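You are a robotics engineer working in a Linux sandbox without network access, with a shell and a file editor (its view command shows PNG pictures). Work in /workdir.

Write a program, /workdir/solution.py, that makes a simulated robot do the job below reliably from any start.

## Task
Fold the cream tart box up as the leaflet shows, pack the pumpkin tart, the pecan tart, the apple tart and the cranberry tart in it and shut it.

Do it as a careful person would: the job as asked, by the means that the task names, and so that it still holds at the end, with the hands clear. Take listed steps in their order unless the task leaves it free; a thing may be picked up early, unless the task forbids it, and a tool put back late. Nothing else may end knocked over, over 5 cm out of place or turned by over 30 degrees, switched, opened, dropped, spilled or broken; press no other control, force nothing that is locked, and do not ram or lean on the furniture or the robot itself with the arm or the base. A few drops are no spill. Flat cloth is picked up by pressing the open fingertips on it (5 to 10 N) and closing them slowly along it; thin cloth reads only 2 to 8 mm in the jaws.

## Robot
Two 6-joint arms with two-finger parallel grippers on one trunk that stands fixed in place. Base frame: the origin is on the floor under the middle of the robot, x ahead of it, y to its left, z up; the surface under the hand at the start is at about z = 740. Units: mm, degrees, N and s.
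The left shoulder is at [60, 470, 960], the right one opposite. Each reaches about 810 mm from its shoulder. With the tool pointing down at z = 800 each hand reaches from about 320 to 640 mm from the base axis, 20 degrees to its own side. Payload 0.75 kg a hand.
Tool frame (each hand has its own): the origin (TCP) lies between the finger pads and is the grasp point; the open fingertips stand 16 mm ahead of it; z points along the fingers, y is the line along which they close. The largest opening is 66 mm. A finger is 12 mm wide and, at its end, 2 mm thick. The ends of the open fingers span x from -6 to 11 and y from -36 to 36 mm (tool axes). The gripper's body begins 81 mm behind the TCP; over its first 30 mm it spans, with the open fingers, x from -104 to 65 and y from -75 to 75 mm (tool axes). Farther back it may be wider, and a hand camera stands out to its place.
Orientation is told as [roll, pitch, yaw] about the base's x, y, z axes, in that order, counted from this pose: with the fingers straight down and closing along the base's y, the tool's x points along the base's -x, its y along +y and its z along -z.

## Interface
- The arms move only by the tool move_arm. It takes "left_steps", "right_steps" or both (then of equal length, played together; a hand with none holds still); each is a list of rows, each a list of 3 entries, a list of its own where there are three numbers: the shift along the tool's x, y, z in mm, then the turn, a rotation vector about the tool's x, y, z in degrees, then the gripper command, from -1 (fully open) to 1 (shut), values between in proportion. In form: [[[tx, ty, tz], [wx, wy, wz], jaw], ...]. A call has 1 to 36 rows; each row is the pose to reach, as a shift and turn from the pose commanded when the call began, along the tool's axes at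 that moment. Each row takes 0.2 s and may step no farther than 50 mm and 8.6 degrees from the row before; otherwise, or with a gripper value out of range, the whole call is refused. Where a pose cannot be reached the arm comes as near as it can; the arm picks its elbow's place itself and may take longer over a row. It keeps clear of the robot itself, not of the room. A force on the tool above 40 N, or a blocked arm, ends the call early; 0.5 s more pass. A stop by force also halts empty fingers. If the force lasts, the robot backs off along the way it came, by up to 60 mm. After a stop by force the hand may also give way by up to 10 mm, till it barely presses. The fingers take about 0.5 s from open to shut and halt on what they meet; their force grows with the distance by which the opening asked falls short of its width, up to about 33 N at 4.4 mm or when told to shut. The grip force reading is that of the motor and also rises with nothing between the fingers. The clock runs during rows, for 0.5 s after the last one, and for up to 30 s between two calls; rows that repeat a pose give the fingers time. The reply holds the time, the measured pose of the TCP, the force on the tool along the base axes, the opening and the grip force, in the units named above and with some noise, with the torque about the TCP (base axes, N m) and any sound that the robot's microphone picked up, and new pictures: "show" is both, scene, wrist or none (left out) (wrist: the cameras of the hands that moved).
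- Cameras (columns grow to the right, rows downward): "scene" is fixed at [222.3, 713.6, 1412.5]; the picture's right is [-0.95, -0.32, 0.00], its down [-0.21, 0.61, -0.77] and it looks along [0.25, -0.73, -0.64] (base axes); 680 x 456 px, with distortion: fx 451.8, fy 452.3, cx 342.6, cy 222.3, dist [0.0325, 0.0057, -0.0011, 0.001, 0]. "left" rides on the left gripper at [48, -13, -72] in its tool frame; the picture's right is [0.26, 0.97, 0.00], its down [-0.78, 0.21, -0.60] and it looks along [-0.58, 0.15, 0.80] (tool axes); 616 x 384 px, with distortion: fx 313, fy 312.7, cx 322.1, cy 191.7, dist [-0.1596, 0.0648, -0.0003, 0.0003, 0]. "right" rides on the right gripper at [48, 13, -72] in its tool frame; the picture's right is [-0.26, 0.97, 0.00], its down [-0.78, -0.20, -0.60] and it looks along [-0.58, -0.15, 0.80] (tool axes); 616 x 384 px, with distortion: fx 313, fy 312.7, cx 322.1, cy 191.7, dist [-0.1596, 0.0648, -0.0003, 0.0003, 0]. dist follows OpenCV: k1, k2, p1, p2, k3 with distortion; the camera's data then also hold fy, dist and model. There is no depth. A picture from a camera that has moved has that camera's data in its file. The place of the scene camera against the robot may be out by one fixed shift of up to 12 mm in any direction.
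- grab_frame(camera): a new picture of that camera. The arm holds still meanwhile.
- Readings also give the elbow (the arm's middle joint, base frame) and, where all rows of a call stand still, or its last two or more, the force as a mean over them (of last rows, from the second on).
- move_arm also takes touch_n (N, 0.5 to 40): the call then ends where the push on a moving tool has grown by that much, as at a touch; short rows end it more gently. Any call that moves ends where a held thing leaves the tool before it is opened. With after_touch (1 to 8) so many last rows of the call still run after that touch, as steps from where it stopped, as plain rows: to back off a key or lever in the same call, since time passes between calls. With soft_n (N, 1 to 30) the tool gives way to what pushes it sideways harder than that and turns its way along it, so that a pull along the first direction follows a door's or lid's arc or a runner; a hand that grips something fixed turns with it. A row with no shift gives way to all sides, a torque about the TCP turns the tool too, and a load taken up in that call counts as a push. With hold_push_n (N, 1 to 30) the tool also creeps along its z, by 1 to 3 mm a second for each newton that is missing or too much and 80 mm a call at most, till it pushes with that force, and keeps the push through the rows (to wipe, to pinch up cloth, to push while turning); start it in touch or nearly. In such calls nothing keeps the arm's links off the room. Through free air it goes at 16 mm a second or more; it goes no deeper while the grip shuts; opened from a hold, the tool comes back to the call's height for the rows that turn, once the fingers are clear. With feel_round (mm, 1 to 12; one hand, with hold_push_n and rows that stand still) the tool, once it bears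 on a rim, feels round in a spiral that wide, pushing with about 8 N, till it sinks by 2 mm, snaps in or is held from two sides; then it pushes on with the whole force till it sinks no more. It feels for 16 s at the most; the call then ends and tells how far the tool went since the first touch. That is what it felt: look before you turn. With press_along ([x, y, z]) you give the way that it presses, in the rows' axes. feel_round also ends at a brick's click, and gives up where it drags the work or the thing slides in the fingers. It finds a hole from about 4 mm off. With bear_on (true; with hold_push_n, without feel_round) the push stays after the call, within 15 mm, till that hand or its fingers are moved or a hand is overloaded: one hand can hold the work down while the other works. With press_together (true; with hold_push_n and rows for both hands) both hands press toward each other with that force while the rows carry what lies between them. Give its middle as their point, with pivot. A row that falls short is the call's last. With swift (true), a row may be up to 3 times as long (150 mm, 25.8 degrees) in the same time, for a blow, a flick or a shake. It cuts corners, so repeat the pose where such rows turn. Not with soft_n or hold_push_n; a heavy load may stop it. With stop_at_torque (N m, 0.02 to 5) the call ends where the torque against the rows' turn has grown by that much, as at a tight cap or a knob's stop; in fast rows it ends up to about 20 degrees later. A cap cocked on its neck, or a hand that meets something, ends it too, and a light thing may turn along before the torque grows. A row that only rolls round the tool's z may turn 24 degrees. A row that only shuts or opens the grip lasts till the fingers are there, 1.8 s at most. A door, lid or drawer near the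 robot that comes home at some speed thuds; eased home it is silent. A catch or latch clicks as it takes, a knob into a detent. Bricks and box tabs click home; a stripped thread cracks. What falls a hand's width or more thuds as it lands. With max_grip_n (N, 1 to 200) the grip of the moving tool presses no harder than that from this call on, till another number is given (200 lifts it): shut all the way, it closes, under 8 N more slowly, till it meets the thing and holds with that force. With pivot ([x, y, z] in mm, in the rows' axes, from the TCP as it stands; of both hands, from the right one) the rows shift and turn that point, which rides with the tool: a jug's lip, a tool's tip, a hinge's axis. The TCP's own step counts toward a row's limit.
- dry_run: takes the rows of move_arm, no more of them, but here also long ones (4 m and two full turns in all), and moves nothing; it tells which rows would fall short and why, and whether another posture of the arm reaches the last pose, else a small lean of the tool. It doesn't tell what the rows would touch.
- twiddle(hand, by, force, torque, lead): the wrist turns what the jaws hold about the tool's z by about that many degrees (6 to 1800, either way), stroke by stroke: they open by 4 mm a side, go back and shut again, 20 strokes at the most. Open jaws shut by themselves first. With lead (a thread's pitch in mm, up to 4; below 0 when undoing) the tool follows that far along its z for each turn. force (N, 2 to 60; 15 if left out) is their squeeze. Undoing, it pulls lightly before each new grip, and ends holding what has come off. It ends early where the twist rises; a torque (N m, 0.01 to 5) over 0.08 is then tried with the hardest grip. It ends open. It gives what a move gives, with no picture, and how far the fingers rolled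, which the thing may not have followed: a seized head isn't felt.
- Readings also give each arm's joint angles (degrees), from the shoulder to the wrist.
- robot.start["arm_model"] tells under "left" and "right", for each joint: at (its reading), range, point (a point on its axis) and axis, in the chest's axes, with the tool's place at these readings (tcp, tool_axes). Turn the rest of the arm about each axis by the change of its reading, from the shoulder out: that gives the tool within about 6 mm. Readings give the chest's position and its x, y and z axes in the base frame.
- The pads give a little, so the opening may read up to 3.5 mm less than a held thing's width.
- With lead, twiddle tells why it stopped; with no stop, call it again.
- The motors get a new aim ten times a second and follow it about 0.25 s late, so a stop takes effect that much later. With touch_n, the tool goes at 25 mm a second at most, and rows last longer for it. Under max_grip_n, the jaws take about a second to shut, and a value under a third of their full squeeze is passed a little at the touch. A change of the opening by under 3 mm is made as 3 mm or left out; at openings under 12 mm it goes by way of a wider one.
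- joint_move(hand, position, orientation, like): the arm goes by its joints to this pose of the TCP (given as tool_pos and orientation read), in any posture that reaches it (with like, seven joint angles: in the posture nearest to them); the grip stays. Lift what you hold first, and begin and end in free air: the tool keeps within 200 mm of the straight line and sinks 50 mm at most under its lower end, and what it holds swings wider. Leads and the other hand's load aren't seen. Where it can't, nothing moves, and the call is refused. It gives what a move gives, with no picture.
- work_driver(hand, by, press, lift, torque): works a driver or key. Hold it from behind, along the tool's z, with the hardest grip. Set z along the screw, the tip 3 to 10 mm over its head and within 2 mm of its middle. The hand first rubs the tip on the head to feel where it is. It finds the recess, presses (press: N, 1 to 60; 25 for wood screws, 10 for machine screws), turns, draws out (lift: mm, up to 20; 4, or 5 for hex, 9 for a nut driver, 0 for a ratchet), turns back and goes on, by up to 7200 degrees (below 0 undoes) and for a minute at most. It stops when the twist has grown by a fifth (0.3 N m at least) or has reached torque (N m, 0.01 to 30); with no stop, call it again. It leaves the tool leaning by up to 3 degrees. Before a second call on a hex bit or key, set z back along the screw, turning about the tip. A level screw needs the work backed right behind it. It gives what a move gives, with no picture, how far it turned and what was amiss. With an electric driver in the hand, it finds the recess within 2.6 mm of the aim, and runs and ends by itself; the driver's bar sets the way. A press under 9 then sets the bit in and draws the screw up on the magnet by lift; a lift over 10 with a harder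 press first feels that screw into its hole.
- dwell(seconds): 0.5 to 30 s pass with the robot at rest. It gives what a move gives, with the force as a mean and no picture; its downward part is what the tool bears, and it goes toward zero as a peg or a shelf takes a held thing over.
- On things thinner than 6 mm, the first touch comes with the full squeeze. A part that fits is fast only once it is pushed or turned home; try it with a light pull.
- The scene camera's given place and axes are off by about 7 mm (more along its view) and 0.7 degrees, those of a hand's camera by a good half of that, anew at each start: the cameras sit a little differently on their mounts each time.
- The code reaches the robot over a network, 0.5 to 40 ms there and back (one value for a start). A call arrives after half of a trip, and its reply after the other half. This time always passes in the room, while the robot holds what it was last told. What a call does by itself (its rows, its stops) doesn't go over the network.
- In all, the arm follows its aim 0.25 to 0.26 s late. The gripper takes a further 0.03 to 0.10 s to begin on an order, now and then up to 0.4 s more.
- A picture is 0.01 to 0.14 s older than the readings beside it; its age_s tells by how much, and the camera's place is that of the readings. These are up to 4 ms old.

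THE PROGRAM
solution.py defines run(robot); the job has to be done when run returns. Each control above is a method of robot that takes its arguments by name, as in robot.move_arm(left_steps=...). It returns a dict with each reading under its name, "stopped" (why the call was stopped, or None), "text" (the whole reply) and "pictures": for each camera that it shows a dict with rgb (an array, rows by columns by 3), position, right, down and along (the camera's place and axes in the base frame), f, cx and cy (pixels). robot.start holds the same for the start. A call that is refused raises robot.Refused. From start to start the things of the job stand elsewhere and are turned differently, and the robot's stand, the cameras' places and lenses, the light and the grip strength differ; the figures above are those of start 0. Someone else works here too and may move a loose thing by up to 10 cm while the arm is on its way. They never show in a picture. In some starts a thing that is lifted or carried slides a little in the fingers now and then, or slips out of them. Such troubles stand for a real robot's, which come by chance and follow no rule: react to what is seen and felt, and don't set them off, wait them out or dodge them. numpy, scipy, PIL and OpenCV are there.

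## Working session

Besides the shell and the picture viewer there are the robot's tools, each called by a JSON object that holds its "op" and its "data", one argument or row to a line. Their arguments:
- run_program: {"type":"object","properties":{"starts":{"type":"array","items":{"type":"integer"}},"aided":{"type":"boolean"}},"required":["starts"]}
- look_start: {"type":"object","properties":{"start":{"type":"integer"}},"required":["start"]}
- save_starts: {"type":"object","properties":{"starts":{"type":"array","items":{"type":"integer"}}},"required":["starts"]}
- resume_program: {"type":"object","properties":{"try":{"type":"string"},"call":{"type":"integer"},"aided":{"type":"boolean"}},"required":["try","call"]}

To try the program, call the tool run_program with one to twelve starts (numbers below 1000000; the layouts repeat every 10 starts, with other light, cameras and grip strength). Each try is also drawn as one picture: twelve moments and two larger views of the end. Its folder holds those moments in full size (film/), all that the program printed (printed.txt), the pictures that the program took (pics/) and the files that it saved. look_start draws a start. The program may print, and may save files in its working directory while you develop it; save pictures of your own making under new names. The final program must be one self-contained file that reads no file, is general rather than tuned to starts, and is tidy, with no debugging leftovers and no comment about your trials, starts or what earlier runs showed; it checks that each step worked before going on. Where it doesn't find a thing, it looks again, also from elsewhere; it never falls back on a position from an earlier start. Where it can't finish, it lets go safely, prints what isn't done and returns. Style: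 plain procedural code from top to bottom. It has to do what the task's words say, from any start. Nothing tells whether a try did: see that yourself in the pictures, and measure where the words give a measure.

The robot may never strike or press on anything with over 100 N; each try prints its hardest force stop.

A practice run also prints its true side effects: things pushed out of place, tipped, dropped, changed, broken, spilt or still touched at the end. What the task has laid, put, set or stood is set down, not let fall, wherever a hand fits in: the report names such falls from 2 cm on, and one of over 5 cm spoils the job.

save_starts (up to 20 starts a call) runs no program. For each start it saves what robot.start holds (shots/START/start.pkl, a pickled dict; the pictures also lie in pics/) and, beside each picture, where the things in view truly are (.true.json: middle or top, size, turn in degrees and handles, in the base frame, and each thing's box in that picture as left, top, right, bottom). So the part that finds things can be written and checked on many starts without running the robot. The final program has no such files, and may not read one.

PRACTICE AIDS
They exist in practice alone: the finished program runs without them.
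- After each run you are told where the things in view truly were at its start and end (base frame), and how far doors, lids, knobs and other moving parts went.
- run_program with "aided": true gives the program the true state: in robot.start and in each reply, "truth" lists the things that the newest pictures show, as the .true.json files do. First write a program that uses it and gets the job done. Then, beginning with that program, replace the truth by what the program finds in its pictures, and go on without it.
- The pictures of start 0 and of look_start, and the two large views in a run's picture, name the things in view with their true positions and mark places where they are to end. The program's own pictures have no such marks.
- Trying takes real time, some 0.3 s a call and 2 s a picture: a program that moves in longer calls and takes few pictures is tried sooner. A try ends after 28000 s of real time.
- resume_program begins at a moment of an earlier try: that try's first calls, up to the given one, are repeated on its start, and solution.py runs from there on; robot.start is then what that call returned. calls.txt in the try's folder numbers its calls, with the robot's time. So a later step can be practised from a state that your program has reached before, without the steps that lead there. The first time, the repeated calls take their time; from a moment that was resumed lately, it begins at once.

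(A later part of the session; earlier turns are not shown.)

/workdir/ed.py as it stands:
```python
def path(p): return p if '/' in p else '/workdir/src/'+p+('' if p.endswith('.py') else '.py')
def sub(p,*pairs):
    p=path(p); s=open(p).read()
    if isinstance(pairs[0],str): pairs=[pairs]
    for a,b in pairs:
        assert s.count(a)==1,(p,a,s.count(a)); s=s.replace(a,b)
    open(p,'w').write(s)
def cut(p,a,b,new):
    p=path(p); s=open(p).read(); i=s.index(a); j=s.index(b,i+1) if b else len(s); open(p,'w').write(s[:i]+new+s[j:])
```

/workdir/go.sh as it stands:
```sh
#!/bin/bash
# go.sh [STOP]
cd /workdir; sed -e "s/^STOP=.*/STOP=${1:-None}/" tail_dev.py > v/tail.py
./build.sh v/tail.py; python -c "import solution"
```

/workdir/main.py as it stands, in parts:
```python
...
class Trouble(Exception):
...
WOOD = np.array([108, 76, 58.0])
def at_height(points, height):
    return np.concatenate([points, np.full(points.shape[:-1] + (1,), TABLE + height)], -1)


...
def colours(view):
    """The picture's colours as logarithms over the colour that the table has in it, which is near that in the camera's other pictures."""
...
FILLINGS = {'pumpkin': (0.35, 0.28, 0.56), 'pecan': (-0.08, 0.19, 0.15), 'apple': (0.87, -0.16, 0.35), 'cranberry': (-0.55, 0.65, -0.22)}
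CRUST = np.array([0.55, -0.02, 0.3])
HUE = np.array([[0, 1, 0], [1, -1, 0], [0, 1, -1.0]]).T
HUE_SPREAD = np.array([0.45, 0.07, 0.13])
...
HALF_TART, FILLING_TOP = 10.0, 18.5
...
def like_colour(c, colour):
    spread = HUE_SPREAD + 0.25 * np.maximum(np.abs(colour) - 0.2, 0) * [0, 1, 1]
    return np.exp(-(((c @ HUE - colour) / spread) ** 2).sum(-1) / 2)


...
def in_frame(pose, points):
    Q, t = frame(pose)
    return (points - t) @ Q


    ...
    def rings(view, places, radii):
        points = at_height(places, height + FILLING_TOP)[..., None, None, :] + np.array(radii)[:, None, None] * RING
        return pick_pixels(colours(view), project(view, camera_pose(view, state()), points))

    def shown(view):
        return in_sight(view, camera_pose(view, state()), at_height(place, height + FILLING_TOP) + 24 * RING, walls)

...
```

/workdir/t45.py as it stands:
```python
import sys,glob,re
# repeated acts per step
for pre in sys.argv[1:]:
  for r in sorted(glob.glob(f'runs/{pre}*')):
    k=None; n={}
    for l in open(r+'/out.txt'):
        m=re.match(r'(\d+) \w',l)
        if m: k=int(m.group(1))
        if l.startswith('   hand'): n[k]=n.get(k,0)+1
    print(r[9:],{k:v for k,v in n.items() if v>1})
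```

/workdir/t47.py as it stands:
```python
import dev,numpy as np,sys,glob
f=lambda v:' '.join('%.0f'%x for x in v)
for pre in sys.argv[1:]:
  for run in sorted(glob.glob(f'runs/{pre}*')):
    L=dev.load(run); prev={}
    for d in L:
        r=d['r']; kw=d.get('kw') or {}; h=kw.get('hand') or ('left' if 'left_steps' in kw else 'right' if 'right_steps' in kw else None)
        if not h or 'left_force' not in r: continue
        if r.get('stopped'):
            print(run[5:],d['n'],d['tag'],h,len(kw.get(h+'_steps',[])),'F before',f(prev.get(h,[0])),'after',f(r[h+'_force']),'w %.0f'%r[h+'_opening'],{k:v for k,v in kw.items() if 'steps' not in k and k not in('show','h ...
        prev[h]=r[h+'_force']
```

```bash
cd /workdir && cat > v/e1.py <<'E'
import sys; sys.path.insert(0,'/workdir')
from ed import sub,cut
cut('g_pack','def like_colour(','def in_frame(','''def like_colour(c, colour, shade=0.45):
    spread = np.r_[shade, HUE_SPREAD[1:] + 0.25 * np.maximum(np.abs(colour[1:]) - 0.2, 0)]
    return np.exp(-(((c @ HUE - colour) / spread) ** 2).sum(-1) / 2)


def like_filling(c, kind, shade=0.45):
    """The fillings are glossy, the smooth pumpkin most of all, so more or less white light is added to their colours."""
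    light = (WOOD * np.exp(FILLINGS[kind] @ np.linalg.inv(HUE)) / 255) ** 2.2
    sheens = (0, 0.015, 0.04) + (-0.019, -0.012, 0.08, 0.14) * (kind == 'pumpkin')
    return np.max([like_colour(c, np.log(255 * (light + sheen) ** (1 / 2.2) / WOOD) @ HUE, shade) for sheen in sheens], 0)


''')
cut('g_pack','    seen = np.array([shown(view) for view in views])','def find_tart','''    seen, fits = np.array([shown(view) for view in views]), np.zeros(2)
    for view, part in zip(views, seen):
        if part.any():
            filling, crust = rings(view, place, (9, 12, 15))[:, part], rings(view, place, (22, 23.5))[:, part]
            filling = filling + CRUST[0] - np.median(crust[..., 1])      # as if it were lit as usual
            fits += like_filling(filling, kind, 0.28).mean(0).sum(), like_colour(crust, CRUST).max(0).sum()
    return at_height(place, height + HALF_TART), fits.min() / max(seen.sum(), 1) * (seen.any(0).mean() > 0.6)


''')
sub('g_pack','while fit < 0.4:','while fit < 0.32:')
E
python v/e1.py; ./go.sh; timeout 400 python t51.py 091_start86 091_start82 089_start44 090_start64 089_start40 089_start56 091_start89 2>&1 | grep -v "^ " | awk '/^0/{printf "\n%s ",$1} /^board/{printf "b %.2f ",$NF} /fit/{for(i=1;i<NF;i++) if($i=="fit") printf "%s %s %s%s%s| ",$1,$(i+1),$(i+3),$(i+4),$(i+5)}'
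```

```text
091_start86 b 0.62 pumpkin 0.63 [-0.45-0.30.| pecan 0.65 [2.-0.75| apple 0.84 [1.7-0.75| cranberry 0.74 [2.3-1.| 
091_start82 b 0.64 pumpkin 0.74 [-4.05-8.450.| pecan 0.76 [-5.3-9.050.| apple 0.86 [-3.3-10.| cranberry 0.76 [-3.75-11.| 
089_start44 b 0.49 pumpkin 0.50 [-2.70.250.| pecan 0.69 [-2.251.050.| apple 0.55 [-2.30.30.| cranberry 0.75 [-1.750.750.| 
090_start64 b 0.50 pumpkin 0.59 [-1.-0.250.| pecan 0.71 [-1.750.950.| apple 0.64 [-1.95-0.30.| cranberry 0.75 [-1.30.050.| 
089_start40 b 0.55 pumpkin 0.71 [8.451.0.| pecan 0.61 [7.450.750.| apple 0.80 [7.550.450.| cranberry 0.68 [9.30.450.| 
089_start56 b 0.63 pumpkin 0.66 [-0.20.30.| pecan 0.66 [1.05-0.3| apple 0.80 [1.45-0.55| cranberry 0.77 [1.95-1.| 
091_start89 b 0.70 pumpkin 0.79 [-1.251.250.| pecan 0.73 [-0.451.550.| apple 0.72 [0.1.450.| cranberry 0.70 [0.551.050.| 
```

{"op": "run_program", "data": {
  "starts": [100,101,102,103,104,105,106,107,108,109],
  "aided": true
}}

```text
start 100: the program ran to its end; ended at 1712 s after 974 calls; force stops 0; side effects: none; picture: runs/096_start100/film.png
truly, at the start (base frame, mm): cream tart box middle [425.0, 19.0, 741.0], turned 13.0 degrees; pumpkin tart middle [360.0, -273.0, 762.0], turned -77.0 degrees; cream tart box inside top [424.0, 21.0, 743.0], turned 13.0 degrees; pecan tart middle [379.0, -356.0, 762.0], turned -37.0 degrees; apple tart middle [454.0, -252.0, 762.0], turned 3.0 degrees; cranberry tart middle [472.0, -335.0, 762.0], turned 43.0 degrees; cream tart box left side middle [321.0, -5.0, 741.0], turned to 0.0 degrees (shut 90.0, open 0.0); cream tart box left back ear middle [296.0, 99.0, 741.0], turned to 0.0 degrees (shut 90.0, open 0.0); cream tart box back wall middle [400.0, 124.0, 741.0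], turned to -0.0 degrees (shut 90.0, open 0.0); cream tart box left front ear middle [345.0, -110.0, 741.0], turned to -0.0 degrees (shut 90.0, open 0.0); cream tart box front wall middle [449.0, -85.0, 741.0], turned to -0.0 degrees (shut 90.0, open 0.0); cream tart box left lid wing middle [282.0, 204.0, 741.0], turned to 0.0 degrees (shut 90.0, open 0.0); cream tart box right side middle [529.0, 44.0, 741.0], turned to -0.0 degrees (shut 90.0, open 0.0); cream tart box wall top middle [456.0, -113.0, 741.0], turned to -0.0 degrees (shut 90.0, open 0.0); cream tart box lid middle [377.0, 223.0, 741.0], turned to 0.0 degrees (shut 90.0, open 0.0); cream tart box right back ear middle [504.0, 148.0, 741.0], turned to 0.0 degrees (shut 90.0, open 0.0)
truly, at the end (base frame, mm): cream tart box middle [371.0, -51.0, 742.0], turned -6.0 degrees; serving board middle [416.0, -304.0, 746.0], turned -77.0 degrees; cream tart box wall top middle [363.0, -130.0, 792.0], turned to 95.0 degrees (shut 90.0, open 0.0); cream tart box front wall middle [363.0, -133.0, 767.0], turned to 89.5 degrees (shut 90.0, open 0.0); cream tart box inner wall middle [364.0, -126.0, 767.0], turned to 84.2 degrees (shut 90.0, open 0.0); cream tart box lid flap middle [364.0, -121.0, 770.0], turned to 86.7 degrees (shut 90.0, open 0.0); cream tart box lid middle [372.0, -44.0, 792.0], turned to 93.1 degrees (shut 90.0, open 0.0); cream tart box left lid wing middle [296.0, -40.0, 772.0], turned to 92.8 degrees (shut 90.0, open 0.0); cream tart box left side middle [290.0, -43.0, 767.0], turned to 89.9 degrees (shut 90.0, open 0.0); cream tart box left back ear middle [326.0, 32.0, 767.0], turned to 89.5 degrees (shut 90.0, open 0.0); cream tart box right side middle [452.0, -60.0, 767.0], turned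 to 89.9 degrees (shut 90.0, open 0.0); cream tart box back wall middle [379.0, 31.0, 767.0], turned to 87.6 degrees (shut 90.0, open 0.0)
truly, parts that move: cream tart box left side turns from 90 (shut) to 0 (open) degrees: 0 at the start, 0 to 158.6 on the way, 89.9 at the end; cream tart box left back ear turns from 90 (shut) to 0 (open) degrees: 0 at the start, -71.1 to 158.6 on the way, 89.5 at the end; cream tart box back wall turns from 90 (shut) to 0 (open) degrees: -0 at the start, -0.6 to 90.6 on the way, 87.6 at the end; cream tart box left front ear turns from 90 (shut) to 0 (open) degrees: -0 at the start, -71.1 to 155.8 on the way, 89.6 at the end; cream tart box front wall turns from 90 (shut) to 0 (open) degrees: -0 at the start, -0.1 to 90.5 on the way, 89.5 at the end; cream tart box left lid wing turns from 90 (shut) to 0 (open) degrees: 0 at the start, 0 to 157.8 on the way, 92.8 at the end; cream tart box right side turns from 90 (shut) to 0 (open) degrees: -0 at the start, -0 to 159.1 on the way, 89.9 at the end; cream tart box wall top turns from 90 (shut) to 0 (open) degrees: -0 at the start, -0.2 to 126.4 on the way, 95 at the end

start 101: the program ran to its end; ended at 1648 s after 946 calls; force stops 0; side effects: none; picture: runs/096_start101/film.png
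truly, at the start (base frame, mm): cream tart box middle [472.0, 46.0, 741.0], turned -2.0 degrees; pumpkin tart middle [427.0, -244.0, 762.0], turned -94.0 degrees; cream tart box inside top [472.0, 47.0, 743.0], turned -2.0 degrees; pecan tart middle [422.0, -330.0, 762.0], turned -54.0 degrees; apple tart middle [523.0, -250.0, 762.0], turned -14.0 degrees; cranberry tart middle [518.0, -336.0, 762.0], turned 26.0 degrees; cream tart box left side middle [364.0, 50.0, 741.0], turned to -0.0 degrees (shut 90.0, open 0.0); cream tart box left front ear middle [361.0, -58.0, 741.0], turned to -0.0 degrees (shut 90.0, open 0.0); serving board middle [472.0, -290.0, 746.0], turned -94.0 degrees; cream tart box left back ear middle [369.0, 156.0, 741.0], turned to 0.0 degrees (shut 90.0, open 0.0); cream tart box front wall middle [467.0, -62.0, 741.0], turned to -0.0 degrees (shut 90.0, open 0.0); cream tart box wall top middle [466.0, -90.0, 741.0], turned to -0.0 degrees (shut 90.0, open 0.0); cream tart box back wall middle [476.0, 153.0, 741.0], turned to -0.0 degrees (shut 90.0, open 0.0); cream tart box inner wall middle [465.0, -119.0, 741.0], turned to -0.0 degrees (shut 90.0, open 0.0); cream tart box right side middle [579.0, 42.0, 741.0], turned to -0.0 degrees (shut 90.0, open 0.0); cream tart box left lid wing middle [383.0, 262.0, 741.0], turned to 0.0 degrees (shut 90.0, open 0.0)
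truly, at the end (base frame, mm): cream tart box middle [376.0, -49.0, 742.0], turned -5.0 degrees; serving board middle [472.0, -290.0, 746.0], turned -94.0 degrees; cream tart box wall top middle [369.0, -127.0, 792.0], turned to 95.0 degrees (shut 90.0, open 0.0); cream tart box front wall middle [369.0, -130.0, 767.0], turned to 89.5 degrees (shut 90.0, open 0.0); cream tart box inner wall middle [370.0, -123.0, 767.0], turned to 84.2 degrees (shut 90.0, open 0.0); cream tart box lid flap middle [370.0, -119.0, 770.0], turned to 86.8 degrees (shut 90.0, open 0.0); cream tart box lid middle [377.0, -42.0, 792.0], turned to 93.0 degrees (shut 90.0, open 0.0); cream tart box left lid wing middle [300.0, -38.0, 772.0], turned to 90.4 degrees (shut 90.0, open 0.0); cream tart box left side middle [296.0, -42.0, 767.0], turned to 90.7 degrees (shut 90.0, open 0.0); cream tart box right side middle [457.0, -56.0, 767.0], turned to 91.4 degrees (shut 90.0, open 0.0); cream tart box left back ear middle [331.0, 34.0, 767.0], turned to 90.3 degrees (shut 90.0, open 0.0); cream tart box back wall middle [384.0, 33.0, 767.0], turned to 87.6 degrees (shut 90.0, open 0.0)
truly, parts that move: cream tart box left side turns from 90 (shut) to 0 (open) degrees: -0 at the start, -0 to 158.4 on the way, 90.7 at the end; cream tart box left front ear turns from 90 (shut) to 0 (open) degrees: -0 at the start, -70.6 to 160.7 on the way, 89.6 at the end; cream tart box left back ear turns from 90 (shut) to 0 (open) degrees: 0 at the start, -70.6 to 158.7 on the way, 90.3 at the end; cream tart box front wall turns from 90 (shut) to 0 (open) degrees: -0 at the start, -0.1 to 90.5 on the way, 89.5 at the end; cream tart box wall top turns from 90 (shut) to 0 (open) degrees: -0 at the start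, -0 to 146.2 on the way, 95 at the end; cream tart box back wall turns from 90 (shut) to 0 (open) degrees: -0 at the start, -0.6 to 90.5 on the way, 87.6 at the end; cream tart box inner wall turns from 90 (shut) to 0 (open) degrees: -0 at the start, -0 to 108.1 on the way, 84.2 at the end; cream tart box right side turns from 90 (shut) to 0 (open) degrees: -0 at the start, -0 to 159 on the way, 91.4 at the end

start 102: the program ran to its end; ended at 1748 s after 993 calls; force stops 0; side effects: none; picture: runs/096_start102/film.png
truly, at the start (base frame, mm): cream tart box middle [482.0, 13.0, 741.0], turned 14.0 degrees; pumpkin tart middle [403.0, -270.0, 762.0], turned -68.0 degrees; cream tart box inside top [482.0, 15.0, 743.0], turned 14.0 degrees; pecan tart middle [436.0, -350.0, 762.0], turned -28.0 degrees; apple tart middle [492.0, -234.0, 762.0], turned 12.0 degrees; cranberry tart middle [524.0, -313.0, 762.0], turned 52.0 degrees; serving board middle [464.0, -292.0, 746.0], turned -68.0 degrees; cream tart box left side middle [379.0, -13.0, 741.0], turned to -0.0 degrees (shut 90.0, open 0.0); cream tart box left back ear middle [352.0, 90.0, 741.0], turned to 0.0 degrees (shut 90.0, open 0.0); cream tart box left front ear middle [405.0, -118.0, 741.0], turned to -0.0 degrees (shut 90.0, open 0.0); cream tart box back wall middle [456.0, 117.0, 741.0], turned to -0.0 degrees (shut 90.0, open 0.0); cream tart box left lid wing middle [336.0, 195.0, 741.0], turned to 0.0 degrees (shut 90.0, open 0.0); cream tart box front wall middle [509.0, -91.0, 741.0], turned to -0.0 degrees (shut 90.0, open 0.0); cream tart box lid middle [430.0, 216.0, 741.0], turned to 0.0 degrees (shut 90.0, open 0.0); cream tart box wall top middle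 [516.0, -119.0, 741.0], turned to -0.0 degrees (shut 90.0, open 0.0); cream tart box inner wall middle [523.0, -146.0, 741.0], turned to -0.0 degrees (shut 90.0, open 0.0)
truly, at the end (base frame, mm): serving board middle [464.0, -292.0, 746.0], turned -68.0 degrees; cream tart box wall top middle [374.0, -125.0, 792.0], turned to 95.0 degrees (shut 90.0, open 0.0); cream tart box front wall middle [374.0, -128.0, 767.0], turned to 89.5 degrees (shut 90.0, open 0.0); cream tart box lid flap middle [375.0, -116.0, 772.0], turned to 87.2 degrees (shut 90.0, open 0.0); cream tart box inner wall middle [375.0, -121.0, 767.0], turned to 84.2 degrees (shut 90.0, open 0.0); cream tart box lid middle [383.0, -39.0, 793.0], turned to 92.4 degrees (shut 90.0, open 0.0); cream tart box left lid wing middle [306.0, -35.0, 773.0], turned to 90.8 degrees (shut 90.0, open 0.0); cream tart box left side middle [302.0, -38.0, 767.0], turned to 91.2 degrees (shut 90.0, open 0.0); cream tart box right lid wing middle [459.0, -50.0, 773.0], turned to 92.0 degrees (shut 90.0, open 0.0); cream tart box right side middle [463.0, -55.0, 767.0], turned to 91.4 degrees (shut 90.0, open 0.0); cream tart box left back ear middle [338.0, 37.0, 766.0], turned to 89.9 degrees (shut 90.0, open 0.0); cream tart box back wall middle [390.0, 36.0, 767.0], turned to 87.5 degrees (shut 90.0, open 0.0)
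truly, parts that move: cream tart box left side turns from 90 (shut) to 0 (open) degrees: -0 at the start, -0 to 158.9 on the way, 91.2 at the end; cream tart box left back ear turns from 90 (shut) to 0 (open) degrees: 0 at the start, -72.2 to 157.5 on the way, 89.9 at the end; cream tart box left front ear turns from 90 (shut) to 0 (open) degrees: -0 at the start, -72.2 to 156.8 on the way, 89.6 at the end; cream tart box back wall turns from 90 (shut) to 0 (open) degrees: -0 at the start, -0.5 to 90.8 on the way, 87.5 at the end; cream tart box left lid wing turns from 90 (shut) to 0 (open) degrees: 0 at the start, -1.4 to 154.5 on the way, 90.8 at the end; cream tart box front wall turns from 90 (shut) to 0 (open) degrees: -0 at the start, -0.2 to 90.5 on the way, 89.5 at the end; cream tart box lid turns from 90 (shut) to 0 (open) degrees: 0 at the start, -0.1 to 92.4 on the way, 92.4 at the end; cream tart box wall top turns from 90 (shut) to 0 (open) degrees: -0 at the start, -0 to 134.7 on the way, 95 at the end

start 103: the program ran to its end; ended at 1639 s after 912 calls; force stops 0; side effects: none; picture: runs/096_start103/film.png
truly, at the start (base frame, mm): cream tart box middle [424.0, 103.0, 741.0], turned 24.0 degrees; pumpkin tart middle [367.0, -231.0, 762.0], turned -102.0 degrees; cream tart box inside top [423.0, 105.0, 743.0], turned 24.0 degrees; pecan tart middle [349.0, -315.0, 762.0], turned -62.0 degrees; apple tart middle [461.0, -252.0, 762.0], turned -22.0 degrees; cranberry tart middle [442.0, -336.0, 762.0], turned 18.0 degrees; serving board middle [405.0, -283.0, 746.0], turned -102.0 degrees; cream tart box left side middle [326.0, 59.0, 741.0], turned to -0.0 degrees (shut 90.0, open 0.0); cream tart box left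 front ear middle [371.0, -39.0, 741.0], turned to -0.0 degrees (shut 90.0, open 0.0); cream tart box left back ear middle [282.0, 156.0, 741.0], turned to 0.0 degrees (shut 90.0, open 0.0); cream tart box inner wall middle [492.0, -47.0, 741.0], turned to -0.0 degrees (shut 90.0, open 0.0); cream tart box front wall middle [468.0, 5.0, 741.0], turned to -0.0 degrees (shut 90.0, open 0.0); cream tart box wall top middle [480.0, -21.0, 741.0], turned to -0.0 degrees (shut 90.0, open 0.0); cream tart box back wall middle [379.0, 201.0, 741.0], turned to -0.0 degrees (shut 90.0, open 0.0); cream tart box left lid wing middle [248.0, 256.0, 741.0], turned to 0.0 degrees (shut 90.0, open 0.0); cream tart box right side middle [521.0, 147.0, 741.0], turned to -0.0 degrees (shut 90.0, open 0.0)
truly, at the end (base frame, mm): cream tart box inside top [317.0, -32.0, 743.0], turned 7.0 degrees; serving board middle [405.0, -283.0, 746.0], turned -102.0 degrees; cream tart box wall top middle [327.0, -112.0, 792.0], turned to 94.9 degrees (shut 90.0, open 0.0); cream tart box front wall middle [327.0, -115.0, 767.0], turned to 89.5 degrees (shut 90.0, open 0.0); cream tart box inner wall middle [326.0, -108.0, 767.0], turned to 84.3 degrees (shut 90.0, open 0.0); cream tart box lid flap middle [326.0, -104.0, 767.0], turned to 85.7 degrees (shut 90.0, open 0.0); cream tart box back wall middle [306.0, 48.0, 767.0], turned to 87.7 degrees (shut 90.0, open 0.0); cream tart box lid middle [316.0, -27.0, 790.0], turned to 94.1 degrees (shut 90.0, open 0.0); cream tart box left side middle [236.0, -44.0, 767.0], turned to 90.8 degrees (shut 90.0, open 0.0); cream tart box left lid wing middle [240.0, -39.0, 770.0], turned to 90.9 degrees (shut 90.0, open 0.0); cream tart box left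 back ear middle [255.0, 37.0, 767.0], turned to 90.0 degrees (shut 90.0, open 0.0); cream tart box right side middle [397.0, -24.0, 767.0], turned to 91.5 degrees (shut 90.0, open 0.0)
truly, parts that move: cream tart box left side turns from 90 (shut) to 0 (open) degrees: -0 at the start, -0 to 157.9 on the way, 90.8 at the end; cream tart box left front ear turns from 90 (shut) to 0 (open) degrees: -0 at the start, -68.9 to 155.8 on the way, 89.6 at the end; cream tart box left back ear turns from 90 (shut) to 0 (open) degrees: 0 at the start, -68.8 to 157.1 on the way, 90 at the end; cream tart box inner wall turns from 90 (shut) to 0 (open) degrees: -0 at the start, -0.1 to 114.1 on the way, 84.3 at the end; cream tart box front wall turns from 90 (shut) to 0 (open) degrees: -0 at the start, -0.1 to 90.5 on the way, 89.5 at the end; cream tart box wall top turns from 90 (shut) to 0 (open) degrees: -0 at the start, -0 to 135.8 on the way, 94.9 at the end; cream tart box back wall turns from 90 (shut) to 0 (open) degrees: -0 at the start, -2 to 90.5 on the way, 87.7 at the end; cream tart box left lid wing turns from 90 (shut) to 0 (open) degrees: 0 at the start, 0 to 154.7 on the way, 90.9 at the end

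start 104: the program ran to its end; ended at 1790 s after 1025 calls; force stops 0; side effects: none; picture: runs/096_start104/film.png
truly, at the start (base frame, mm): cream tart box middle [465.0, 39.0, 741.0], turned 0.0 degrees; pumpkin tart middle [364.0, -298.0, 762.0], turned -77.0 degrees; cream tart box inside top [465.0, 40.0, 743.0], turned 0.0 degrees; pecan tart middle [382.0, -382.0, 762.0], turned -37.0 degrees; apple tart middle [457.0, -277.0, 762.0], turned 3.0 degrees; cranberry tart middle [476.0, -361.0, 762.0], turned 43.0 degrees; cream tart box left side middle [357.0, 40.0, 741.0], turned to -0.0 degrees (shut 90.0, open 0.0); cream tart box left front ear middle [357.0, -68.0, 741.0], turned to -0.0 degrees (shut 90.0, open 0.0); cream tart box left back ear middle [358.0, 146.0, 741.0], turned to 0.0 degrees (shut 90.0, open 0.0); cream tart box front wall middle [464.0, -69.0, 741.0], turned to -0.0 degrees (shut 90.0, open 0.0); serving board middle [420.0, -329.0, 746.0], turned -77.0 degrees; cream tart box wall top middle [463.0, -97.0, 741.0], turned to -0.0 degrees (shut 90.0, open 0.0); cream tart box back wall middle [465.0, 146.0, 741.0], turned to -0.0 degrees (shut 90.0, open 0.0); cream tart box inner wall middle [463.0, -126.0, 741.0], turned to -0.0 degrees (shut 90.0, open 0.0); cream tart box right side middle [572.0, 38.0, 741.0], turned to -0.0 degrees (shut 90.0, open 0.0); cream tart box right front ear middle [571.0, -70.0, 741.0], turned to -0.0 degrees (shut 90.0, open 0.0)
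truly, at the end (base frame, mm): cream tart box middle [379.0, -52.0, 741.0], turned 6.0 degrees; serving board middle [420.0, -329.0, 746.0], turned -77.0 degrees; cream tart box wall top middle [387.0, -130.0, 792.0], turned to 94.8 degrees (shut 90.0, open 0.0); cream tart box left front ear middle [336.0, -135.0, 766.0], turned to 89.6 degrees (shut 90.0, open 0.0); cream tart box front wall middle [388.0, -133.0, 767.0], turned to 89.5 degrees (shut 90.0, open 0.0); cream tart box lid flap middle [387.0, -122.0, 773.0], turned to 87.7 degrees (shut 90.0, open 0.0); cream tart box inner wall middle [387.0, -126.0, 767.0], turned to 84.4 degrees (shut 90.0, open 0.0); cream tart box lid middle [378.0, -45.0, 793.0], turned to 91.9 degrees (shut 90.0, open 0.0); cream tart box left lid wing middle [303.0, -56.0, 774.0], turned to 92.9 degrees (shut 90.0, open 0.0); cream tart box left side middle [299.0, -60.0, 767.0], turned to 91.1 degrees (shut 90.0, open 0.0); cream tart box back wall middle [370.0, 31.0, 767.0], turned to 87.5 degrees (shut 90.0, open 0.0); cream tart box left back ear middle [319.0, 20.0, 766.0], turned to 90.6 degrees (shut 90.0, open 0.0); cream tart box right side middle [460.0, -43.0, 767.0], turned to 90.0 degrees (shut 90.0, open 0.0)
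truly, parts that move: cream tart box left side turns from 90 (shut) to 0 (open) degrees: -0 at the start, -0 to 159 on the way, 91.1 at the end; cream tart box left front ear turns from 90 (shut) to 0 (open) degrees: -0 at the start, -72.6 to 161.2 on the way, 89.6 at the end; cream tart box left back ear turns from 90 (shut) to 0 (open) degrees: 0 at the start, -72.5 to 160.5 on the way, 90.6 at the end; cream tart box front wall turns from 90 (shut) to 0 (open) degrees: -0 at the start, -0.1 to 90.5 on the way, 89.5 at the end; cream tart box wall top turns from 90 (shut) to 0 (open) degrees: -0 at the start, -0 to 127.1 on the way, 94.8 at the end; cream tart box back wall turns from 90 (shut) to 0 (open) degrees: -0 at the start, -0.3 to 90.5 on the way, 87.5 at the end; cream tart box inner wall turns from 90 (shut) to 0 (open) degrees: -0 at the start, -0 to 110.2 on the way, 84.4 at the end; cream tart box right side turns from 90 (shut) to 0 (open) degrees: -0 at the start, -0 to 159.3 on the way, 90 at the end

start 105: the program ran to its end; ended at 1734 s after 1044 calls; force stops 0; side effects: none; picture: runs/096_start105/film.png
truly, at the start (base frame, mm): cream tart box middle [314.0, 139.0, 741.0], turned 15.0 degrees; pumpkin tart middle [510.0, -91.0, 762.0], turned -43.0 degrees; cream tart box inside top [314.0, 140.0, 743.0], turned 15.0 degrees; pecan tart middle [573.0, -149.0, 762.0], turned -3.0 degrees; apple tart middle [575.0, -20.0, 762.0], turned 37.0 degrees; cranberry tart middle [638.0, -78.0, 762.0], turned 77.0 degrees; cream tart box left side middle [211.0, 110.0, 741.0], turned to -0.0 degrees (shut 90.0, open 0.0); cream tart box front wall middle [342.0, 35.0, 741.0], turned to -0.0 degrees (shut 90.0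, open 0.0); cream tart box left front ear middle [239.0, 7.0, 741.0], turned to -0.0 degrees (shut 90.0, open 0.0); cream tart box wall top middle [350.0, 7.0, 741.0], turned to -0.0 degrees (shut 90.0, open 0.0); cream tart box inner wall middle [358.0, -20.0, 741.0], turned to 0.0 degrees (shut 90.0, open 0.0); cream tart box left back ear middle [183.0, 213.0, 741.0], turned to 0.0 degrees (shut 90.0, open 0.0); cream tart box back wall middle [286.0, 242.0, 741.0], turned to -0.0 degrees (shut 90.0, open 0.0); cream tart box right side middle [417.0, 167.0, 741.0], turned to -0.0 degrees (shut 90.0, open 0.0); cream tart box right front ear middle [446.0, 63.0, 741.0], turned to -0.0 degrees (shut 90.0, open 0.0); serving board middle [574.0, -85.0, 746.0], turned -43.0 degrees
truly, at the end (base frame, mm): cream tart box inside top [344.0, 20.0, 743.0], turned 6.0 degrees; box leaflet middle [606.0, 402.0, 873.0], turned -57.0 degrees; cream tart box back wall middle [335.0, 100.0, 767.0], turned to 87.6 degrees (shut 90.0, open 0.0); cream tart box wall top middle [353.0, -60.0, 792.0], turned to 94.9 degrees (shut 90.0, open 0.0); cream tart box front wall middle [353.0, -63.0, 767.0], turned to 89.5 degrees (shut 90.0, open 0.0); cream tart box inner wall middle [352.0, -56.0, 767.0], turned to 84.2 degrees (shut 90.0, open 0.0); cream tart box lid flap middle [352.0, -52.0, 769.0], turned to 86.5 degrees (shut 90.0, open 0.0); cream tart box lid middle [343.0, 25.0, 791.0], turned to 93.2 degrees (shut 90.0, open 0.0); cream tart box right lid wing middle [419.0, 30.0, 772.0], turned to 92.7 degrees (shut 90.0, open 0.0); cream tart box right side middle [425.0, 27.0, 767.0], turned to 90.7 degrees (shut 90.0, open 0.0); cream tart box left lid wing middle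 [268.0, 14.0, 772.0], turned to 92.3 degrees (shut 90.0, open 0.0); cream tart box left side middle [264.0, 9.0, 767.0], turned to 91.3 degrees (shut 90.0, open 0.0)
truly, parts that move: cream tart box left side turns from 90 (shut) to 0 (open) degrees: -0 at the start, -0 to 158.3 on the way, 91.3 at the end; cream tart box front wall turns from 90 (shut) to 0 (open) degrees: -0 at the start, -0.1 to 90.5 on the way, 89.5 at the end; cream tart box left front ear turns from 90 (shut) to 0 (open) degrees: -0 at the start, -70.1 to 156.9 on the way, 89.6 at the end; cream tart box wall top turns from 90 (shut) to 0 (open) degrees: -0 at the start, -0 to 127 on the way, 94.9 at the end; cream tart box inner wall turns from 90 (shut) to 0 (open) degrees: 0 at the start, 0 to 109.3 on the way, 84.2 at the end; cream tart box left back ear turns from 90 (shut) to 0 (open) degrees: 0 at the start, -70 to 162.2 on the way, 90.8 at the end; cream tart box back wall turns from 90 (shut) to 0 (open) degrees: -0 at the start, -0.6 to 90.6 on the way, 87.6 at the end; cream tart box right side turns from 90 (shut) to 0 (open) degrees: -0 at the start, -0 to 159.8 on the way, 90.7 at the end

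start 106: the program ran to its end; ended at 2080 s after 1202 calls; force stops 0; side effects: none; picture: runs/096_start106/film.png
truly, at the start (base frame, mm): cream tart box middle [419.0, 138.0, 741.0], turned 62.0 degrees; pumpkin tart middle [526.0, -133.0, 762.0], turned -38.0 degrees; cream tart box inside top [418.0, 139.0, 743.0], turned 62.0 degrees; pecan tart middle [594.0, -185.0, 762.0], turned 2.0 degrees; apple tart middle [585.0, -57.0, 762.0], turned 42.0 degrees; cranberry tart middle [653.0, -109.0, 762.0], turned 82.0 degrees; cream tart box back wall middle [325.0, 188.0, 741.0], turned to -0.0 degrees (shut 90.0, open 0.0); cream tart box right back ear middle [375.0, 283.0, 741.0], turned to 0.0 degrees (shut 90.0, open 0.0); cream tart box right side middle [470.0, 233.0, 741.0], turned to -0.0 degrees (shut 90.0, open 0.0); cream tart box left back ear middle [275.0, 94.0, 741.0], turned to 0.0 degrees (shut 90.0, open 0.0); cream tart box left side middle [369.0, 43.0, 741.0], turned to -0.0 degrees (shut 90.0, open 0.0); cream tart box lid middle [234.0, 236.0, 741.0], turned to 0.0 degrees (shut 90.0, open 0.0); cream tart box right lid wing middle [277.0, 323.0, 741.0], turned to 0.0 degrees (shut 90.0, open 0.0); cream tart box front wall middle [514.0, 88.0, 741.0], turned to -0.0 degrees (shut 90.0, open 0.0); cream tart box right front ear middle [564.0, 182.0, 741.0], turned to -0.0 degrees (shut 90.0, open 0.0); cream tart box left lid wing middle [186.0, 152.0, 741.0], turned to 0.0 degrees (shut 90.0, open 0.0)
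truly, at the end (base frame, mm): cream tart box wall top middle [404.0, -80.0, 792.0], turned to 94.8 degrees (shut 90.0, open 0.0); box leaflet middle [607.0, 453.0, 873.0], turned -49.0 degrees; cream tart box front wall middle [405.0, -83.0, 767.0], turned to 89.5 degrees (shut 90.0, open 0.0); cream tart box back wall middle [356.0, 74.0, 767.0], turned to 87.6 degrees (shut 90.0, open 0.0); cream tart box inner wall middle [403.0, -76.0, 767.0], turned to 84.4 degrees (shut 90.0, open 0.0); cream tart box lid flap middle [401.0, -72.0, 768.0], turned to 86.1 degrees (shut 90.0, open 0.0); cream tart box left back ear middle [307.0, 54.0, 766.0], turned to 89.5 degrees (shut 90.0, open 0.0); cream tart box left side middle [303.0, -29.0, 767.0], turned to 91.4 degrees (shut 90.0, open 0.0); cream tart box left lid wing middle [306.0, -23.0, 771.0], turned to 92.6 degrees (shut 90.0, open 0.0); cream tart box lid middle [378.0, 2.0, 791.0], turned to 93.6 degrees (shut 90.0, open 0.0); cream tart box right lid wing middle [452.0, 22.0, 771.0], turned to 91.8 degrees (shut 90.0, open 0.0); cream tart box right side middle [458.0, 19.0, 767.0], turned to 90.3 degrees (shut 90.0, open 0.0); serving board middle [590.0, -121.0, 746.0], turned -38.0 degrees
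truly, parts that move: cream tart box back wall turns from 90 (shut) to 0 (open) degrees: -0 at the start, -0.8 to 90.5 on the way, 87.6 at the end; cream tart box right back ear turns from 90 (shut) to 0 (open) degrees: 0 at the start, -75.5 to 159.5 on the way, 89.5 at the end; cream tart box right side turns from 90 (shut) to 0 (open) degrees: -0 at the start, -0 to 160 on the way, 90.3 at the end; cream tart box left back ear turns from 90 (shut) to 0 (open) degrees: 0 at the start, -71.8 to 158.1 on the way, 89.5 at the end; cream tart box left side turns from 90 (shut) to 0 (open) degrees: -0 at the start, -0 to 158.8 on the way, 91.4 at the end; cream tart box lid turns from 90 (shut) to 0 (open) degrees: 0 at the start, -0.2 to 93.6 on the way, 93.6 at the end; cream tart box right lid wing turns from 90 (shut) to 0 (open) degrees: 0 at the start, 0 to 156.2 on the way, 91.8 at the end; cream tart box front wall turns from 90 (shut) to 0 (open) degrees: -0 at the start, -0.1 to 90.5 on the way, 89.5 at the end

start 107: the program ran to its end; ended at 1805 s after 1004 calls; force stops 0; side effects: none; picture: runs/096_start107/film.png
truly, at the start (base frame, mm): cream tart box middle [403.0, 24.0, 741.0], turned -10.0 degrees; pumpkin tart middle [439.0, -222.0, 762.0], turned -102.0 degrees; cream tart box inside top [404.0, 25.0, 743.0], turned -10.0 degrees; pecan tart middle [421.0, -306.0, 762.0], turned -62.0 degrees; apple tart middle [533.0, -242.0, 762.0], turned -22.0 degrees; cranberry tart middle [515.0, -326.0, 762.0], turned 18.0 degrees; serving board middle [477.0, -274.0, 746.0], turned -102.0 degrees; cream tart box left side middle [298.0, 42.0, 741.0], turned to -0.0 degrees (shut 90.0, open 0.0); cream tart box inner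 wall middle [376.0, -139.0, 741.0], turned to -0.0 degrees (shut 90.0, open 0.0); cream tart box left back ear middle [316.0, 147.0, 741.0], turned to 0.0 degrees (shut 90.0, open 0.0); cream tart box back wall middle [421.0, 130.0, 741.0], turned to -0.0 degrees (shut 90.0, open 0.0); cream tart box left front ear middle [280.0, -64.0, 741.0], turned to -0.0 degrees (shut 90.0, open 0.0); cream tart box front wall middle [385.0, -82.0, 741.0], turned to -0.0 degrees (shut 90.0, open 0.0); cream tart box wall top middle [380.0, -110.0, 741.0], turned to -0.0 degrees (shut 90.0, open 0.0); cream tart box right side middle [509.0, 6.0, 741.0], turned to -0.0 degrees (shut 90.0, open 0.0); cream tart box right back ear middle [527.0, 111.0, 741.0], turned to 0.0 degrees (shut 90.0, open 0.0)
truly, at the end (base frame, mm): cream tart box middle [375.0, -27.0, 742.0], turned -18.0 degrees; serving board middle [477.0, -274.0, 746.0], turned -102.0 degrees; cream tart box wall top middle [351.0, -102.0, 792.0], turned to 94.9 degrees (shut 90.0, open 0.0); cream tart box front wall middle [350.0, -105.0, 767.0], turned to 89.5 degrees (shut 90.0, open 0.0); cream tart box inner wall middle [352.0, -98.0, 767.0], turned to 84.3 degrees (shut 90.0, open 0.0); cream tart box lid flap middle [353.0, -94.0, 770.0], turned to 86.8 degrees (shut 90.0, open 0.0); cream tart box back wall middle [400.0, 51.0, 767.0], turned to 87.6 degrees (shut 90.0, open 0.0); cream tart box lid middle [377.0, -21.0, 792.0], turned to 92.9 degrees (shut 90.0, open 0.0); cream tart box right side middle [452.0, -52.0, 767.0], turned to 90.8 degrees (shut 90.0, open 0.0); cream tart box left lid wing middle [303.0, 0.0, 772.0], turned to 90.7 degrees (shut 90.0, open 0.0); cream tart box left side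 middle [298.0, -2.0, 767.0], turned to 90.9 degrees (shut 90.0, open 0.0)
truly, parts that move: cream tart box left side turns from 90 (shut) to 0 (open) degrees: -0 at the start, -0 to 159.5 on the way, 90.9 at the end; cream tart box inner wall turns from 90 (shut) to 0 (open) degrees: -0 at the start, -0.1 to 109.6 on the way, 84.3 at the end; cream tart box left back ear turns from 90 (shut) to 0 (open) degrees: 0 at the start, -73.9 to 158.4 on the way, 89.9 at the end; cream tart box back wall turns from 90 (shut) to 0 (open) degrees: -0 at the start, -1.8 to 90.5 on the way, 87.6 at the end; cream tart box left front ear turns from 90 (shut) to 0 (open) degrees: -0 at the start, -73.9 to 161 on the way, 89.6 at the end; cream tart box front wall turns from 90 (shut) to 0 (open) degrees: -0 at the start, -0.1 to 90.5 on the way, 89.5 at the end; cream tart box wall top turns from 90 (shut) to 0 (open) degrees: -0 at the start, -0 to 112.7 on the way, 94.9 at the end; cream tart box right side turns from 90 (shut) to 0 (open) degrees: -0 at the start, -0 to 159.2 on the way, 90.8 at the end

start 108: the program ran to its end; ended at 1394 s after 816 calls; force stops 0; side effects: none; picture: runs/096_start108/film.png
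truly, at the start (base frame, mm): cream tart box middle [424.0, 154.0, 741.0], turned 67.0 degrees; pumpkin tart middle [530.0, -94.0, 762.0], turned -49.0 degrees; cream tart box inside top [422.0, 155.0, 743.0], turned 67.0 degrees; pecan tart middle [587.0, -159.0, 762.0], turned -9.0 degrees; apple tart middle [602.0, -31.0, 762.0], turned 31.0 degrees; cranberry tart middle [659.0, -95.0, 762.0], turned 71.0 degrees; cream tart box left back ear middle [284.0, 96.0, 741.0], turned to 0.0 degrees (shut 90.0, open 0.0); cream tart box left lid wing middle [190.0, 147.0, 741.0], turned to 0.0 degrees (shut 90.0, open 0.0); cream tart box left side middle [383.0, 55.0, 741.0], turned to -0.0 degrees (shut 90.0, open 0.0); cream tart box back wall middle [325.0, 195.0, 741.0], turned to -0.0 degrees (shut 90.0, open 0.0); cream tart box lid middle [230.0, 235.0, 741.0], turned to 0.0 degrees (shut 90.0, open 0.0); cream tart box left front ear middle [482.0, 14.0, 741.0], turned to -0.0 degrees (shut 90.0, open 0.0); cream tart box right back ear middle [366.0, 294.0, 741.0], turned to 0.0 degrees (shut 90.0, open 0.0); cream tart box lid flap middle [140.0, 272.0, 741.0], turned to 0.0 degrees (shut 90.0, open 0.0); cream tart box right lid wing middle [264.0, 325.0, 741.0], turned to 0.0 degrees (shut 90.0, open 0.0); cream tart box front wall middle [523.0, 113.0, 741.0], turned to -0.0 degrees (shut 90.0, open 0.0)
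truly, at the end (base frame, mm): cream tart box middle [346.0, 63.0, 742.0], turned 18.0 degrees; pumpkin tart middle [530.0, -94.0, 762.0], turned -49.0 degrees; cream tart box inside top [346.0, 65.0, 743.0], turned 18.0 degrees; pecan tart middle [587.0, -159.0, 762.0], turned -9.0 degrees; apple tart middle [602.0, -31.0, 762.0], turned 31.0 degrees; cranberry tart middle [659.0, -95.0, 762.0], turned 71.0 degrees; cream tart box lid flap middle [252.0, 354.0, 748.0], turned to 18.1 degrees (shut 90.0, open 0.0); cream tart box right lid wing middle [372.0, 295.0, 742.0], turned to 0.1 degrees (shut 90.0, open 0.0); cream tart box lid middle [281.0, 262.0, 741.0], turned to 0.0 degrees (shut 90.0, open 0.0); cream tart box right back ear middle [372.0, 153.0, 766.0], turned to 92.5 degrees (shut 90.0, open 0.0); cream tart box left lid wing middle [188.0, 236.0, 742.0], turned to 0.1 degrees (shut 90.0, open 0.0); cream tart box back wall middle [313.0, 165.0, 742.0], turned to -0.0 degrees (shut 90.0, open 0.0); cream tart box left back ear middle [273.0, 120.0, 766.0], turned to 93.5 degrees (shut 90.0, open 0.0); box leaflet middle [626.0, 359.0, 873.0], turned -55.0 degrees; cream tart box right side middle [423.0, 88.0, 767.0], turned to 91.1 degrees (shut 90.0, open 0.0); cream tart box left side middle [269.0, 38.0, 767.0], turned to 91.4 degrees (shut 90.0, open 0.0)
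truly, parts that move: cream tart box left back ear turns from 90 (shut) to 0 (open) degrees: 0 at the start, -71.1 to 164.1 on the way, 93.5 at the end; cream tart box left lid wing turns from 90 (shut) to 0 (open) degrees: 0 at the start, 0 to 0.1 on the way, 0.1 at the end; cream tart box left side turns from 90 (shut) to 0 (open) degrees: -0 at the start, -0 to 158.6 on the way, 91.4 at the end; cream tart box back wall turns from 90 (shut) to 0 (open) degrees: -0 at the start, -0.5 to 0.5 on the way, -0 at the end; cream tart box lid turns from 90 (shut) to 0 (open) degrees: 0 at the start, 0 to 0.1 on the way, 0 at the end; cream tart box left front ear turns from 90 (shut) to 0 (open) degrees: -0 at the start, -71.2 to 154.6 on the way, 89.6 at the end; cream tart box right back ear turns from 90 (shut) to 0 (open) degrees: 0 at the start, -75.5 to 161.5 on the way, 92.5 at the end; cream tart box lid flap turns from 90 (shut) to 0 (open) degrees: 0 at the start, 0 to 39.6 on the way, 18.1 at the end

start 109: the program ran to its end; ended at 1703 s after 973 calls; force stops 0; side effects: none; picture: runs/096_start109/film.png
truly, at the start (base frame, mm): cream tart box middle [448.0, 56.0, 741.0], turned 19.0 degrees; pumpkin tart middle [365.0, -245.0, 762.0], turned -96.0 degrees; cream tart box inside top [447.0, 57.0, 743.0], turned 19.0 degrees; pecan tart middle [356.0, -330.0, 762.0], turned -56.0 degrees; apple tart middle [460.0, -255.0, 762.0], turned -16.0 degrees; cranberry tart middle [451.0, -340.0, 762.0], turned 24.0 degrees; cream tart box left side middle [347.0, 20.0, 741.0], turned to -0.0 degrees (shut 90.0, open 0.0); cream tart box left front ear middle [383.0, -81.0, 741.0], turned to -0.0 degrees (shut 90.0, open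 0.0); cream tart box left back ear middle [311.0, 121.0, 741.0], turned to 0.0 degrees (shut 90.0, open 0.0); cream tart box front wall middle [483.0, -46.0, 741.0], turned to -0.0 degrees (shut 90.0, open 0.0); cream tart box back wall middle [412.0, 157.0, 741.0], turned to -0.0 degrees (shut 90.0, open 0.0); cream tart box wall top middle [493.0, -73.0, 741.0], turned to -0.0 degrees (shut 90.0, open 0.0); cream tart box left lid wing middle [286.0, 224.0, 741.0], turned to 0.0 degrees (shut 90.0, open 0.0); cream tart box inner wall middle [502.0, -100.0, 741.0], turned to -0.0 degrees (shut 90.0, open 0.0); serving board middle [408.0, -292.0, 746.0], turned -96.0 degrees; cream tart box lid middle [378.0, 253.0, 741.0], turned to 0.0 degrees (shut 90.0, open 0.0)
truly, at the end (base frame, mm): serving board middle [408.0, -292.0, 746.0], turned -96.0 degrees; cream tart box wall top middle [368.0, -133.0, 792.0], turned to 93.0 degrees (shut 90.0, open 0.0); cream tart box front wall middle [368.0, -137.0, 767.0], turned to 89.5 degrees (shut 90.0, open 0.0); cream tart box inner wall middle [368.0, -129.0, 767.0], turned to 86.2 degrees (shut 90.0, open 0.0); cream tart box lid flap middle [367.0, -125.0, 768.0], turned to 86.2 degrees (shut 90.0, open 0.0); cream tart box lid middle [359.0, -48.0, 791.0], turned to 93.6 degrees (shut 90.0, open 0.0); cream tart box left side middle [279.0, -64.0, 767.0], turned to 91.0 degrees (shut 90.0, open 0.0); cream tart box left lid wing middle [283.0, -59.0, 771.0], turned to 92.7 degrees (shut 90.0, open 0.0); cream tart box back wall middle [350.0, 27.0, 767.0], turned to 87.6 degrees (shut 90.0, open 0.0); cream tart box right side middle [441.0, -46.0, 767.0], turned to 89.6 degrees (shut 90.0, open 0.0)
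truly, parts that move: cream tart box left side turns from 90 (shut) to 0 (open) degrees: -0 at the start, -0 to 159.3 on the way, 91 at the end; cream tart box left front ear turns from 90 (shut) to 0 (open) degrees: -0 at the start, -73.2 to 154.5 on the way, 89.6 at the end; cream tart box left back ear turns from 90 (shut) to 0 (open) degrees: 0 at the start, -73.1 to 158.2 on the way, 89.5 at the end; cream tart box front wall turns from 90 (shut) to 0 (open) degrees: -0 at the start, -0.1 to 90.5 on the way, 89.5 at the end; cream tart box back wall turns from 90 (shut) to 0 (open) degrees: -0 at the start, -0.8 to 90.5 on the way, 87.6 at the end; cream tart box wall top turns from 90 (shut) to 0 (open) degrees: -0 at the start, -0 to 98.6 on the way, 93 at the end; cream tart box left lid wing turns from 90 (shut) to 0 (open) degrees: 0 at the start, 0 to 157.2 on the way, 92.7 at the end; cream tart box inner wall turns from 90 (shut) to 0 (open) degrees: -0 at the start, -0 to 111.6 on the way, 86.2 at the end
```

```bash
cd /workdir && grep -n -A60 "^14 " runs/096_start108/out.txt | cut -c1-190 | tail -50; for d in runs/096*; do tail -1 $d/out.txt; done
```

```text
89:14 lift the lid flap n 698 t 1216
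90-  > lift the lid flap top None
91-   hand left cost 4.0 clear 18 posture 0 n 698
92-      hold [ 7.3 -9.3  0.6] WT 81 IW 98 LF 40 n 717
93-   look 2 [347.   64.5  18. ] err [-1.1  1.7 -0.5] WT 86/81 IW 93/98 LF 18/18 LFE 90/90 RFE 90/90 n 728
94-15 fold the back wall n 728 t 1270
95-  > fold the back wall top None
96-Trying to fold the back wall: no hand reaches the apple tart.
97-   look 4 [348.5  64.2  18.1] err [ 0.4  1.4 -0.3]  n 746
98-  > fold the back wall top None
99-Trying to fold the back wall: no hand reaches the apple tart.
100-   look 3 [348.5  64.3  18.1] err [ 0.4  1.5 -0.4]  n 759
101-  > fold the back wall top None
102-Trying to fold the back wall: no hand reaches the apple tart.
103-   look 4 [347.5  64.   18. ] err [-0.6  1.2 -0.5]  n 776
104-  > fold the back wall top None
105-Trying to fold the back wall: no hand reaches the apple tart.
106-   look 2 [347.4  63.8  18. ] err [-0.7  1.  -0.4]  n 786
107-  > fold the back wall top None
108-Trying to fold the back wall: no hand reaches the apple tart.
109-   look 2 [347.1  63.8  17.9] err [-1.   1.  -0.5]  n 797
110-  > fold the back wall top None
111-Trying to fold the back wall: no hand reaches the apple tart.
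112-   look 3 [347.3  64.   18. ] err [-0.8  1.2 -0.5]  n 811
113-GIVING UP could not fold the back wall
114-calls 816 robot s 1393.8 real s 2748 cpu 326 20:16:41
calls 974 robot s 1712.4 real s 3313 cpu 392 20:16:42
calls 946 robot s 1647.5 real s 3055 cpu 345 20:16:04
calls 993 robot s 1747.9 real s 3221 cpu 399 20:17:07
calls 912 robot s 1639.0 real s 3156 cpu 354 20:16:04
calls 1025 robot s 1789.8 real s 3444 cpu 404 20:16:37
calls 1044 robot s 1733.6 real s 3127 cpu 326 20:16:44
calls 1202 robot s 2079.7 real s 3859 cpu 409 20:17:11
calls 1003 robot s 1804.7 real s 3372 cpu 385 20:16:08
calls 816 robot s 1393.8 real s 2748 cpu 326 20:16:41
calls 973 robot s 1703.0 real s 3212 cpu 375 20:16:10
```

```bash
cd /workdir && python t45.py 096 2>&1 | cut -c1-220; grep -h "Trying\|Backing\|look failed\|GIVING" runs/096*/out.txt | sort | uniq -c | cut -c1-200; python t47.py 096 | cut -c1-200
```

```text
start100 {10: 2}
start101 {}
start102 {10: 2, 23: 2}
start103 {}
start104 {}
start105 {}
start106 {13: 3, 15: 2}
start107 {10: 2}
start108 {}
start109 {10: 2}
      1 GIVING UP could not fold the back wall
      6 Trying to fold the back wall: no hand reaches the apple tart.
      1 Trying to pack the apple tart: the apple tart is not where it was.
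      1 Trying to shut the lid: the lid jams.
096_start100 497 s12 right 13 F before -1 -2 2 after -2 -3 2 w 11 {} stopped in row 13 (right hand): the held thing left the tool; the comm
096_start100 498 s12 left 1 F before -1 1 18 after -0 1 6 w 0 {} stopped in row 1 (right hand): the held thing left the tool; the comma
096_start101 202 s2 left 3 F before 3 2 20 after -0 -2 3 w 44 {'max_grip_n': 200} stopped in row 2 (left hand): the held thing left the tool; the comman
096_start101 512 s12 right 11 F before -1 -3 13 after -0 -0 7 w 19 {} stopped in row 11 (right hand): the held thing left the tool; the comm
096_start102 112 s0 left 3 F before -2 -3 19 after -2 1 2 w 42 {'max_grip_n': 200} stopped in row 2 (left hand): the held thing left the tool; the comman
096_start102 506 s12 right 13 F before -2 -3 1 after 0 1 1 w 11 {} stopped in row 13 (right hand): the held thing left the tool; the comm
096_start102 551 s13 right 2 F before -3 -6 10 after 1 4 2 w 34 {} stopped in row 2 (right hand): the held thing left the tool; the comma
096_start103 454 s12 right 15 F before -2 -3 2 after -1 -2 3 w 8 {} stopped in row 15 (right hand): the held thing left the tool; the comm
096_start103 521 s13 right 2 F before -1 1 14 after 3 4 1 w 20 {} stopped in row 2 (right hand): the held thing left the tool; the comma
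096_start104 530 s13 right 2 F before -5 -3 4 after -1 -1 2 w 20 {} stopped in row 2 (right hand): the held thing left the tool; the comma
096_start105 596 s13 right 2 F before -5 -8 5 after 2 3 1 w 34 {} stopped in row 2 (right hand): the held thing left the tool; the comma
096_start106 582 s13 right 2 F before -4 -3 6 after -2 -3 -0 w 20 {} stopped in row 2 (right hand): the held thing left the tool; the comma
096_start107 584 s13 right 2 F before -4 -4 9 after 0 1 3 w 35 {} stopped in row 2 (right hand): the held thing left the tool; the comma
096_start108 638 s13 right 3 F before -4 -3 4 after 2 4 2 w 29 {} stopped in row 3 (right hand): the held thing left the tool; the comma
096_start108 641 s13 right 2 F before -3 -3 3 after 1 2 6 w 21 {} stopped in row 2 (right hand): the held thing left the tool; the comma
096_start108 642 s13 left 1 F before 1 -3 18 after -1 1 2 w 0 {} stopped in row 1 (right hand): the held thing left the tool; the comma
```

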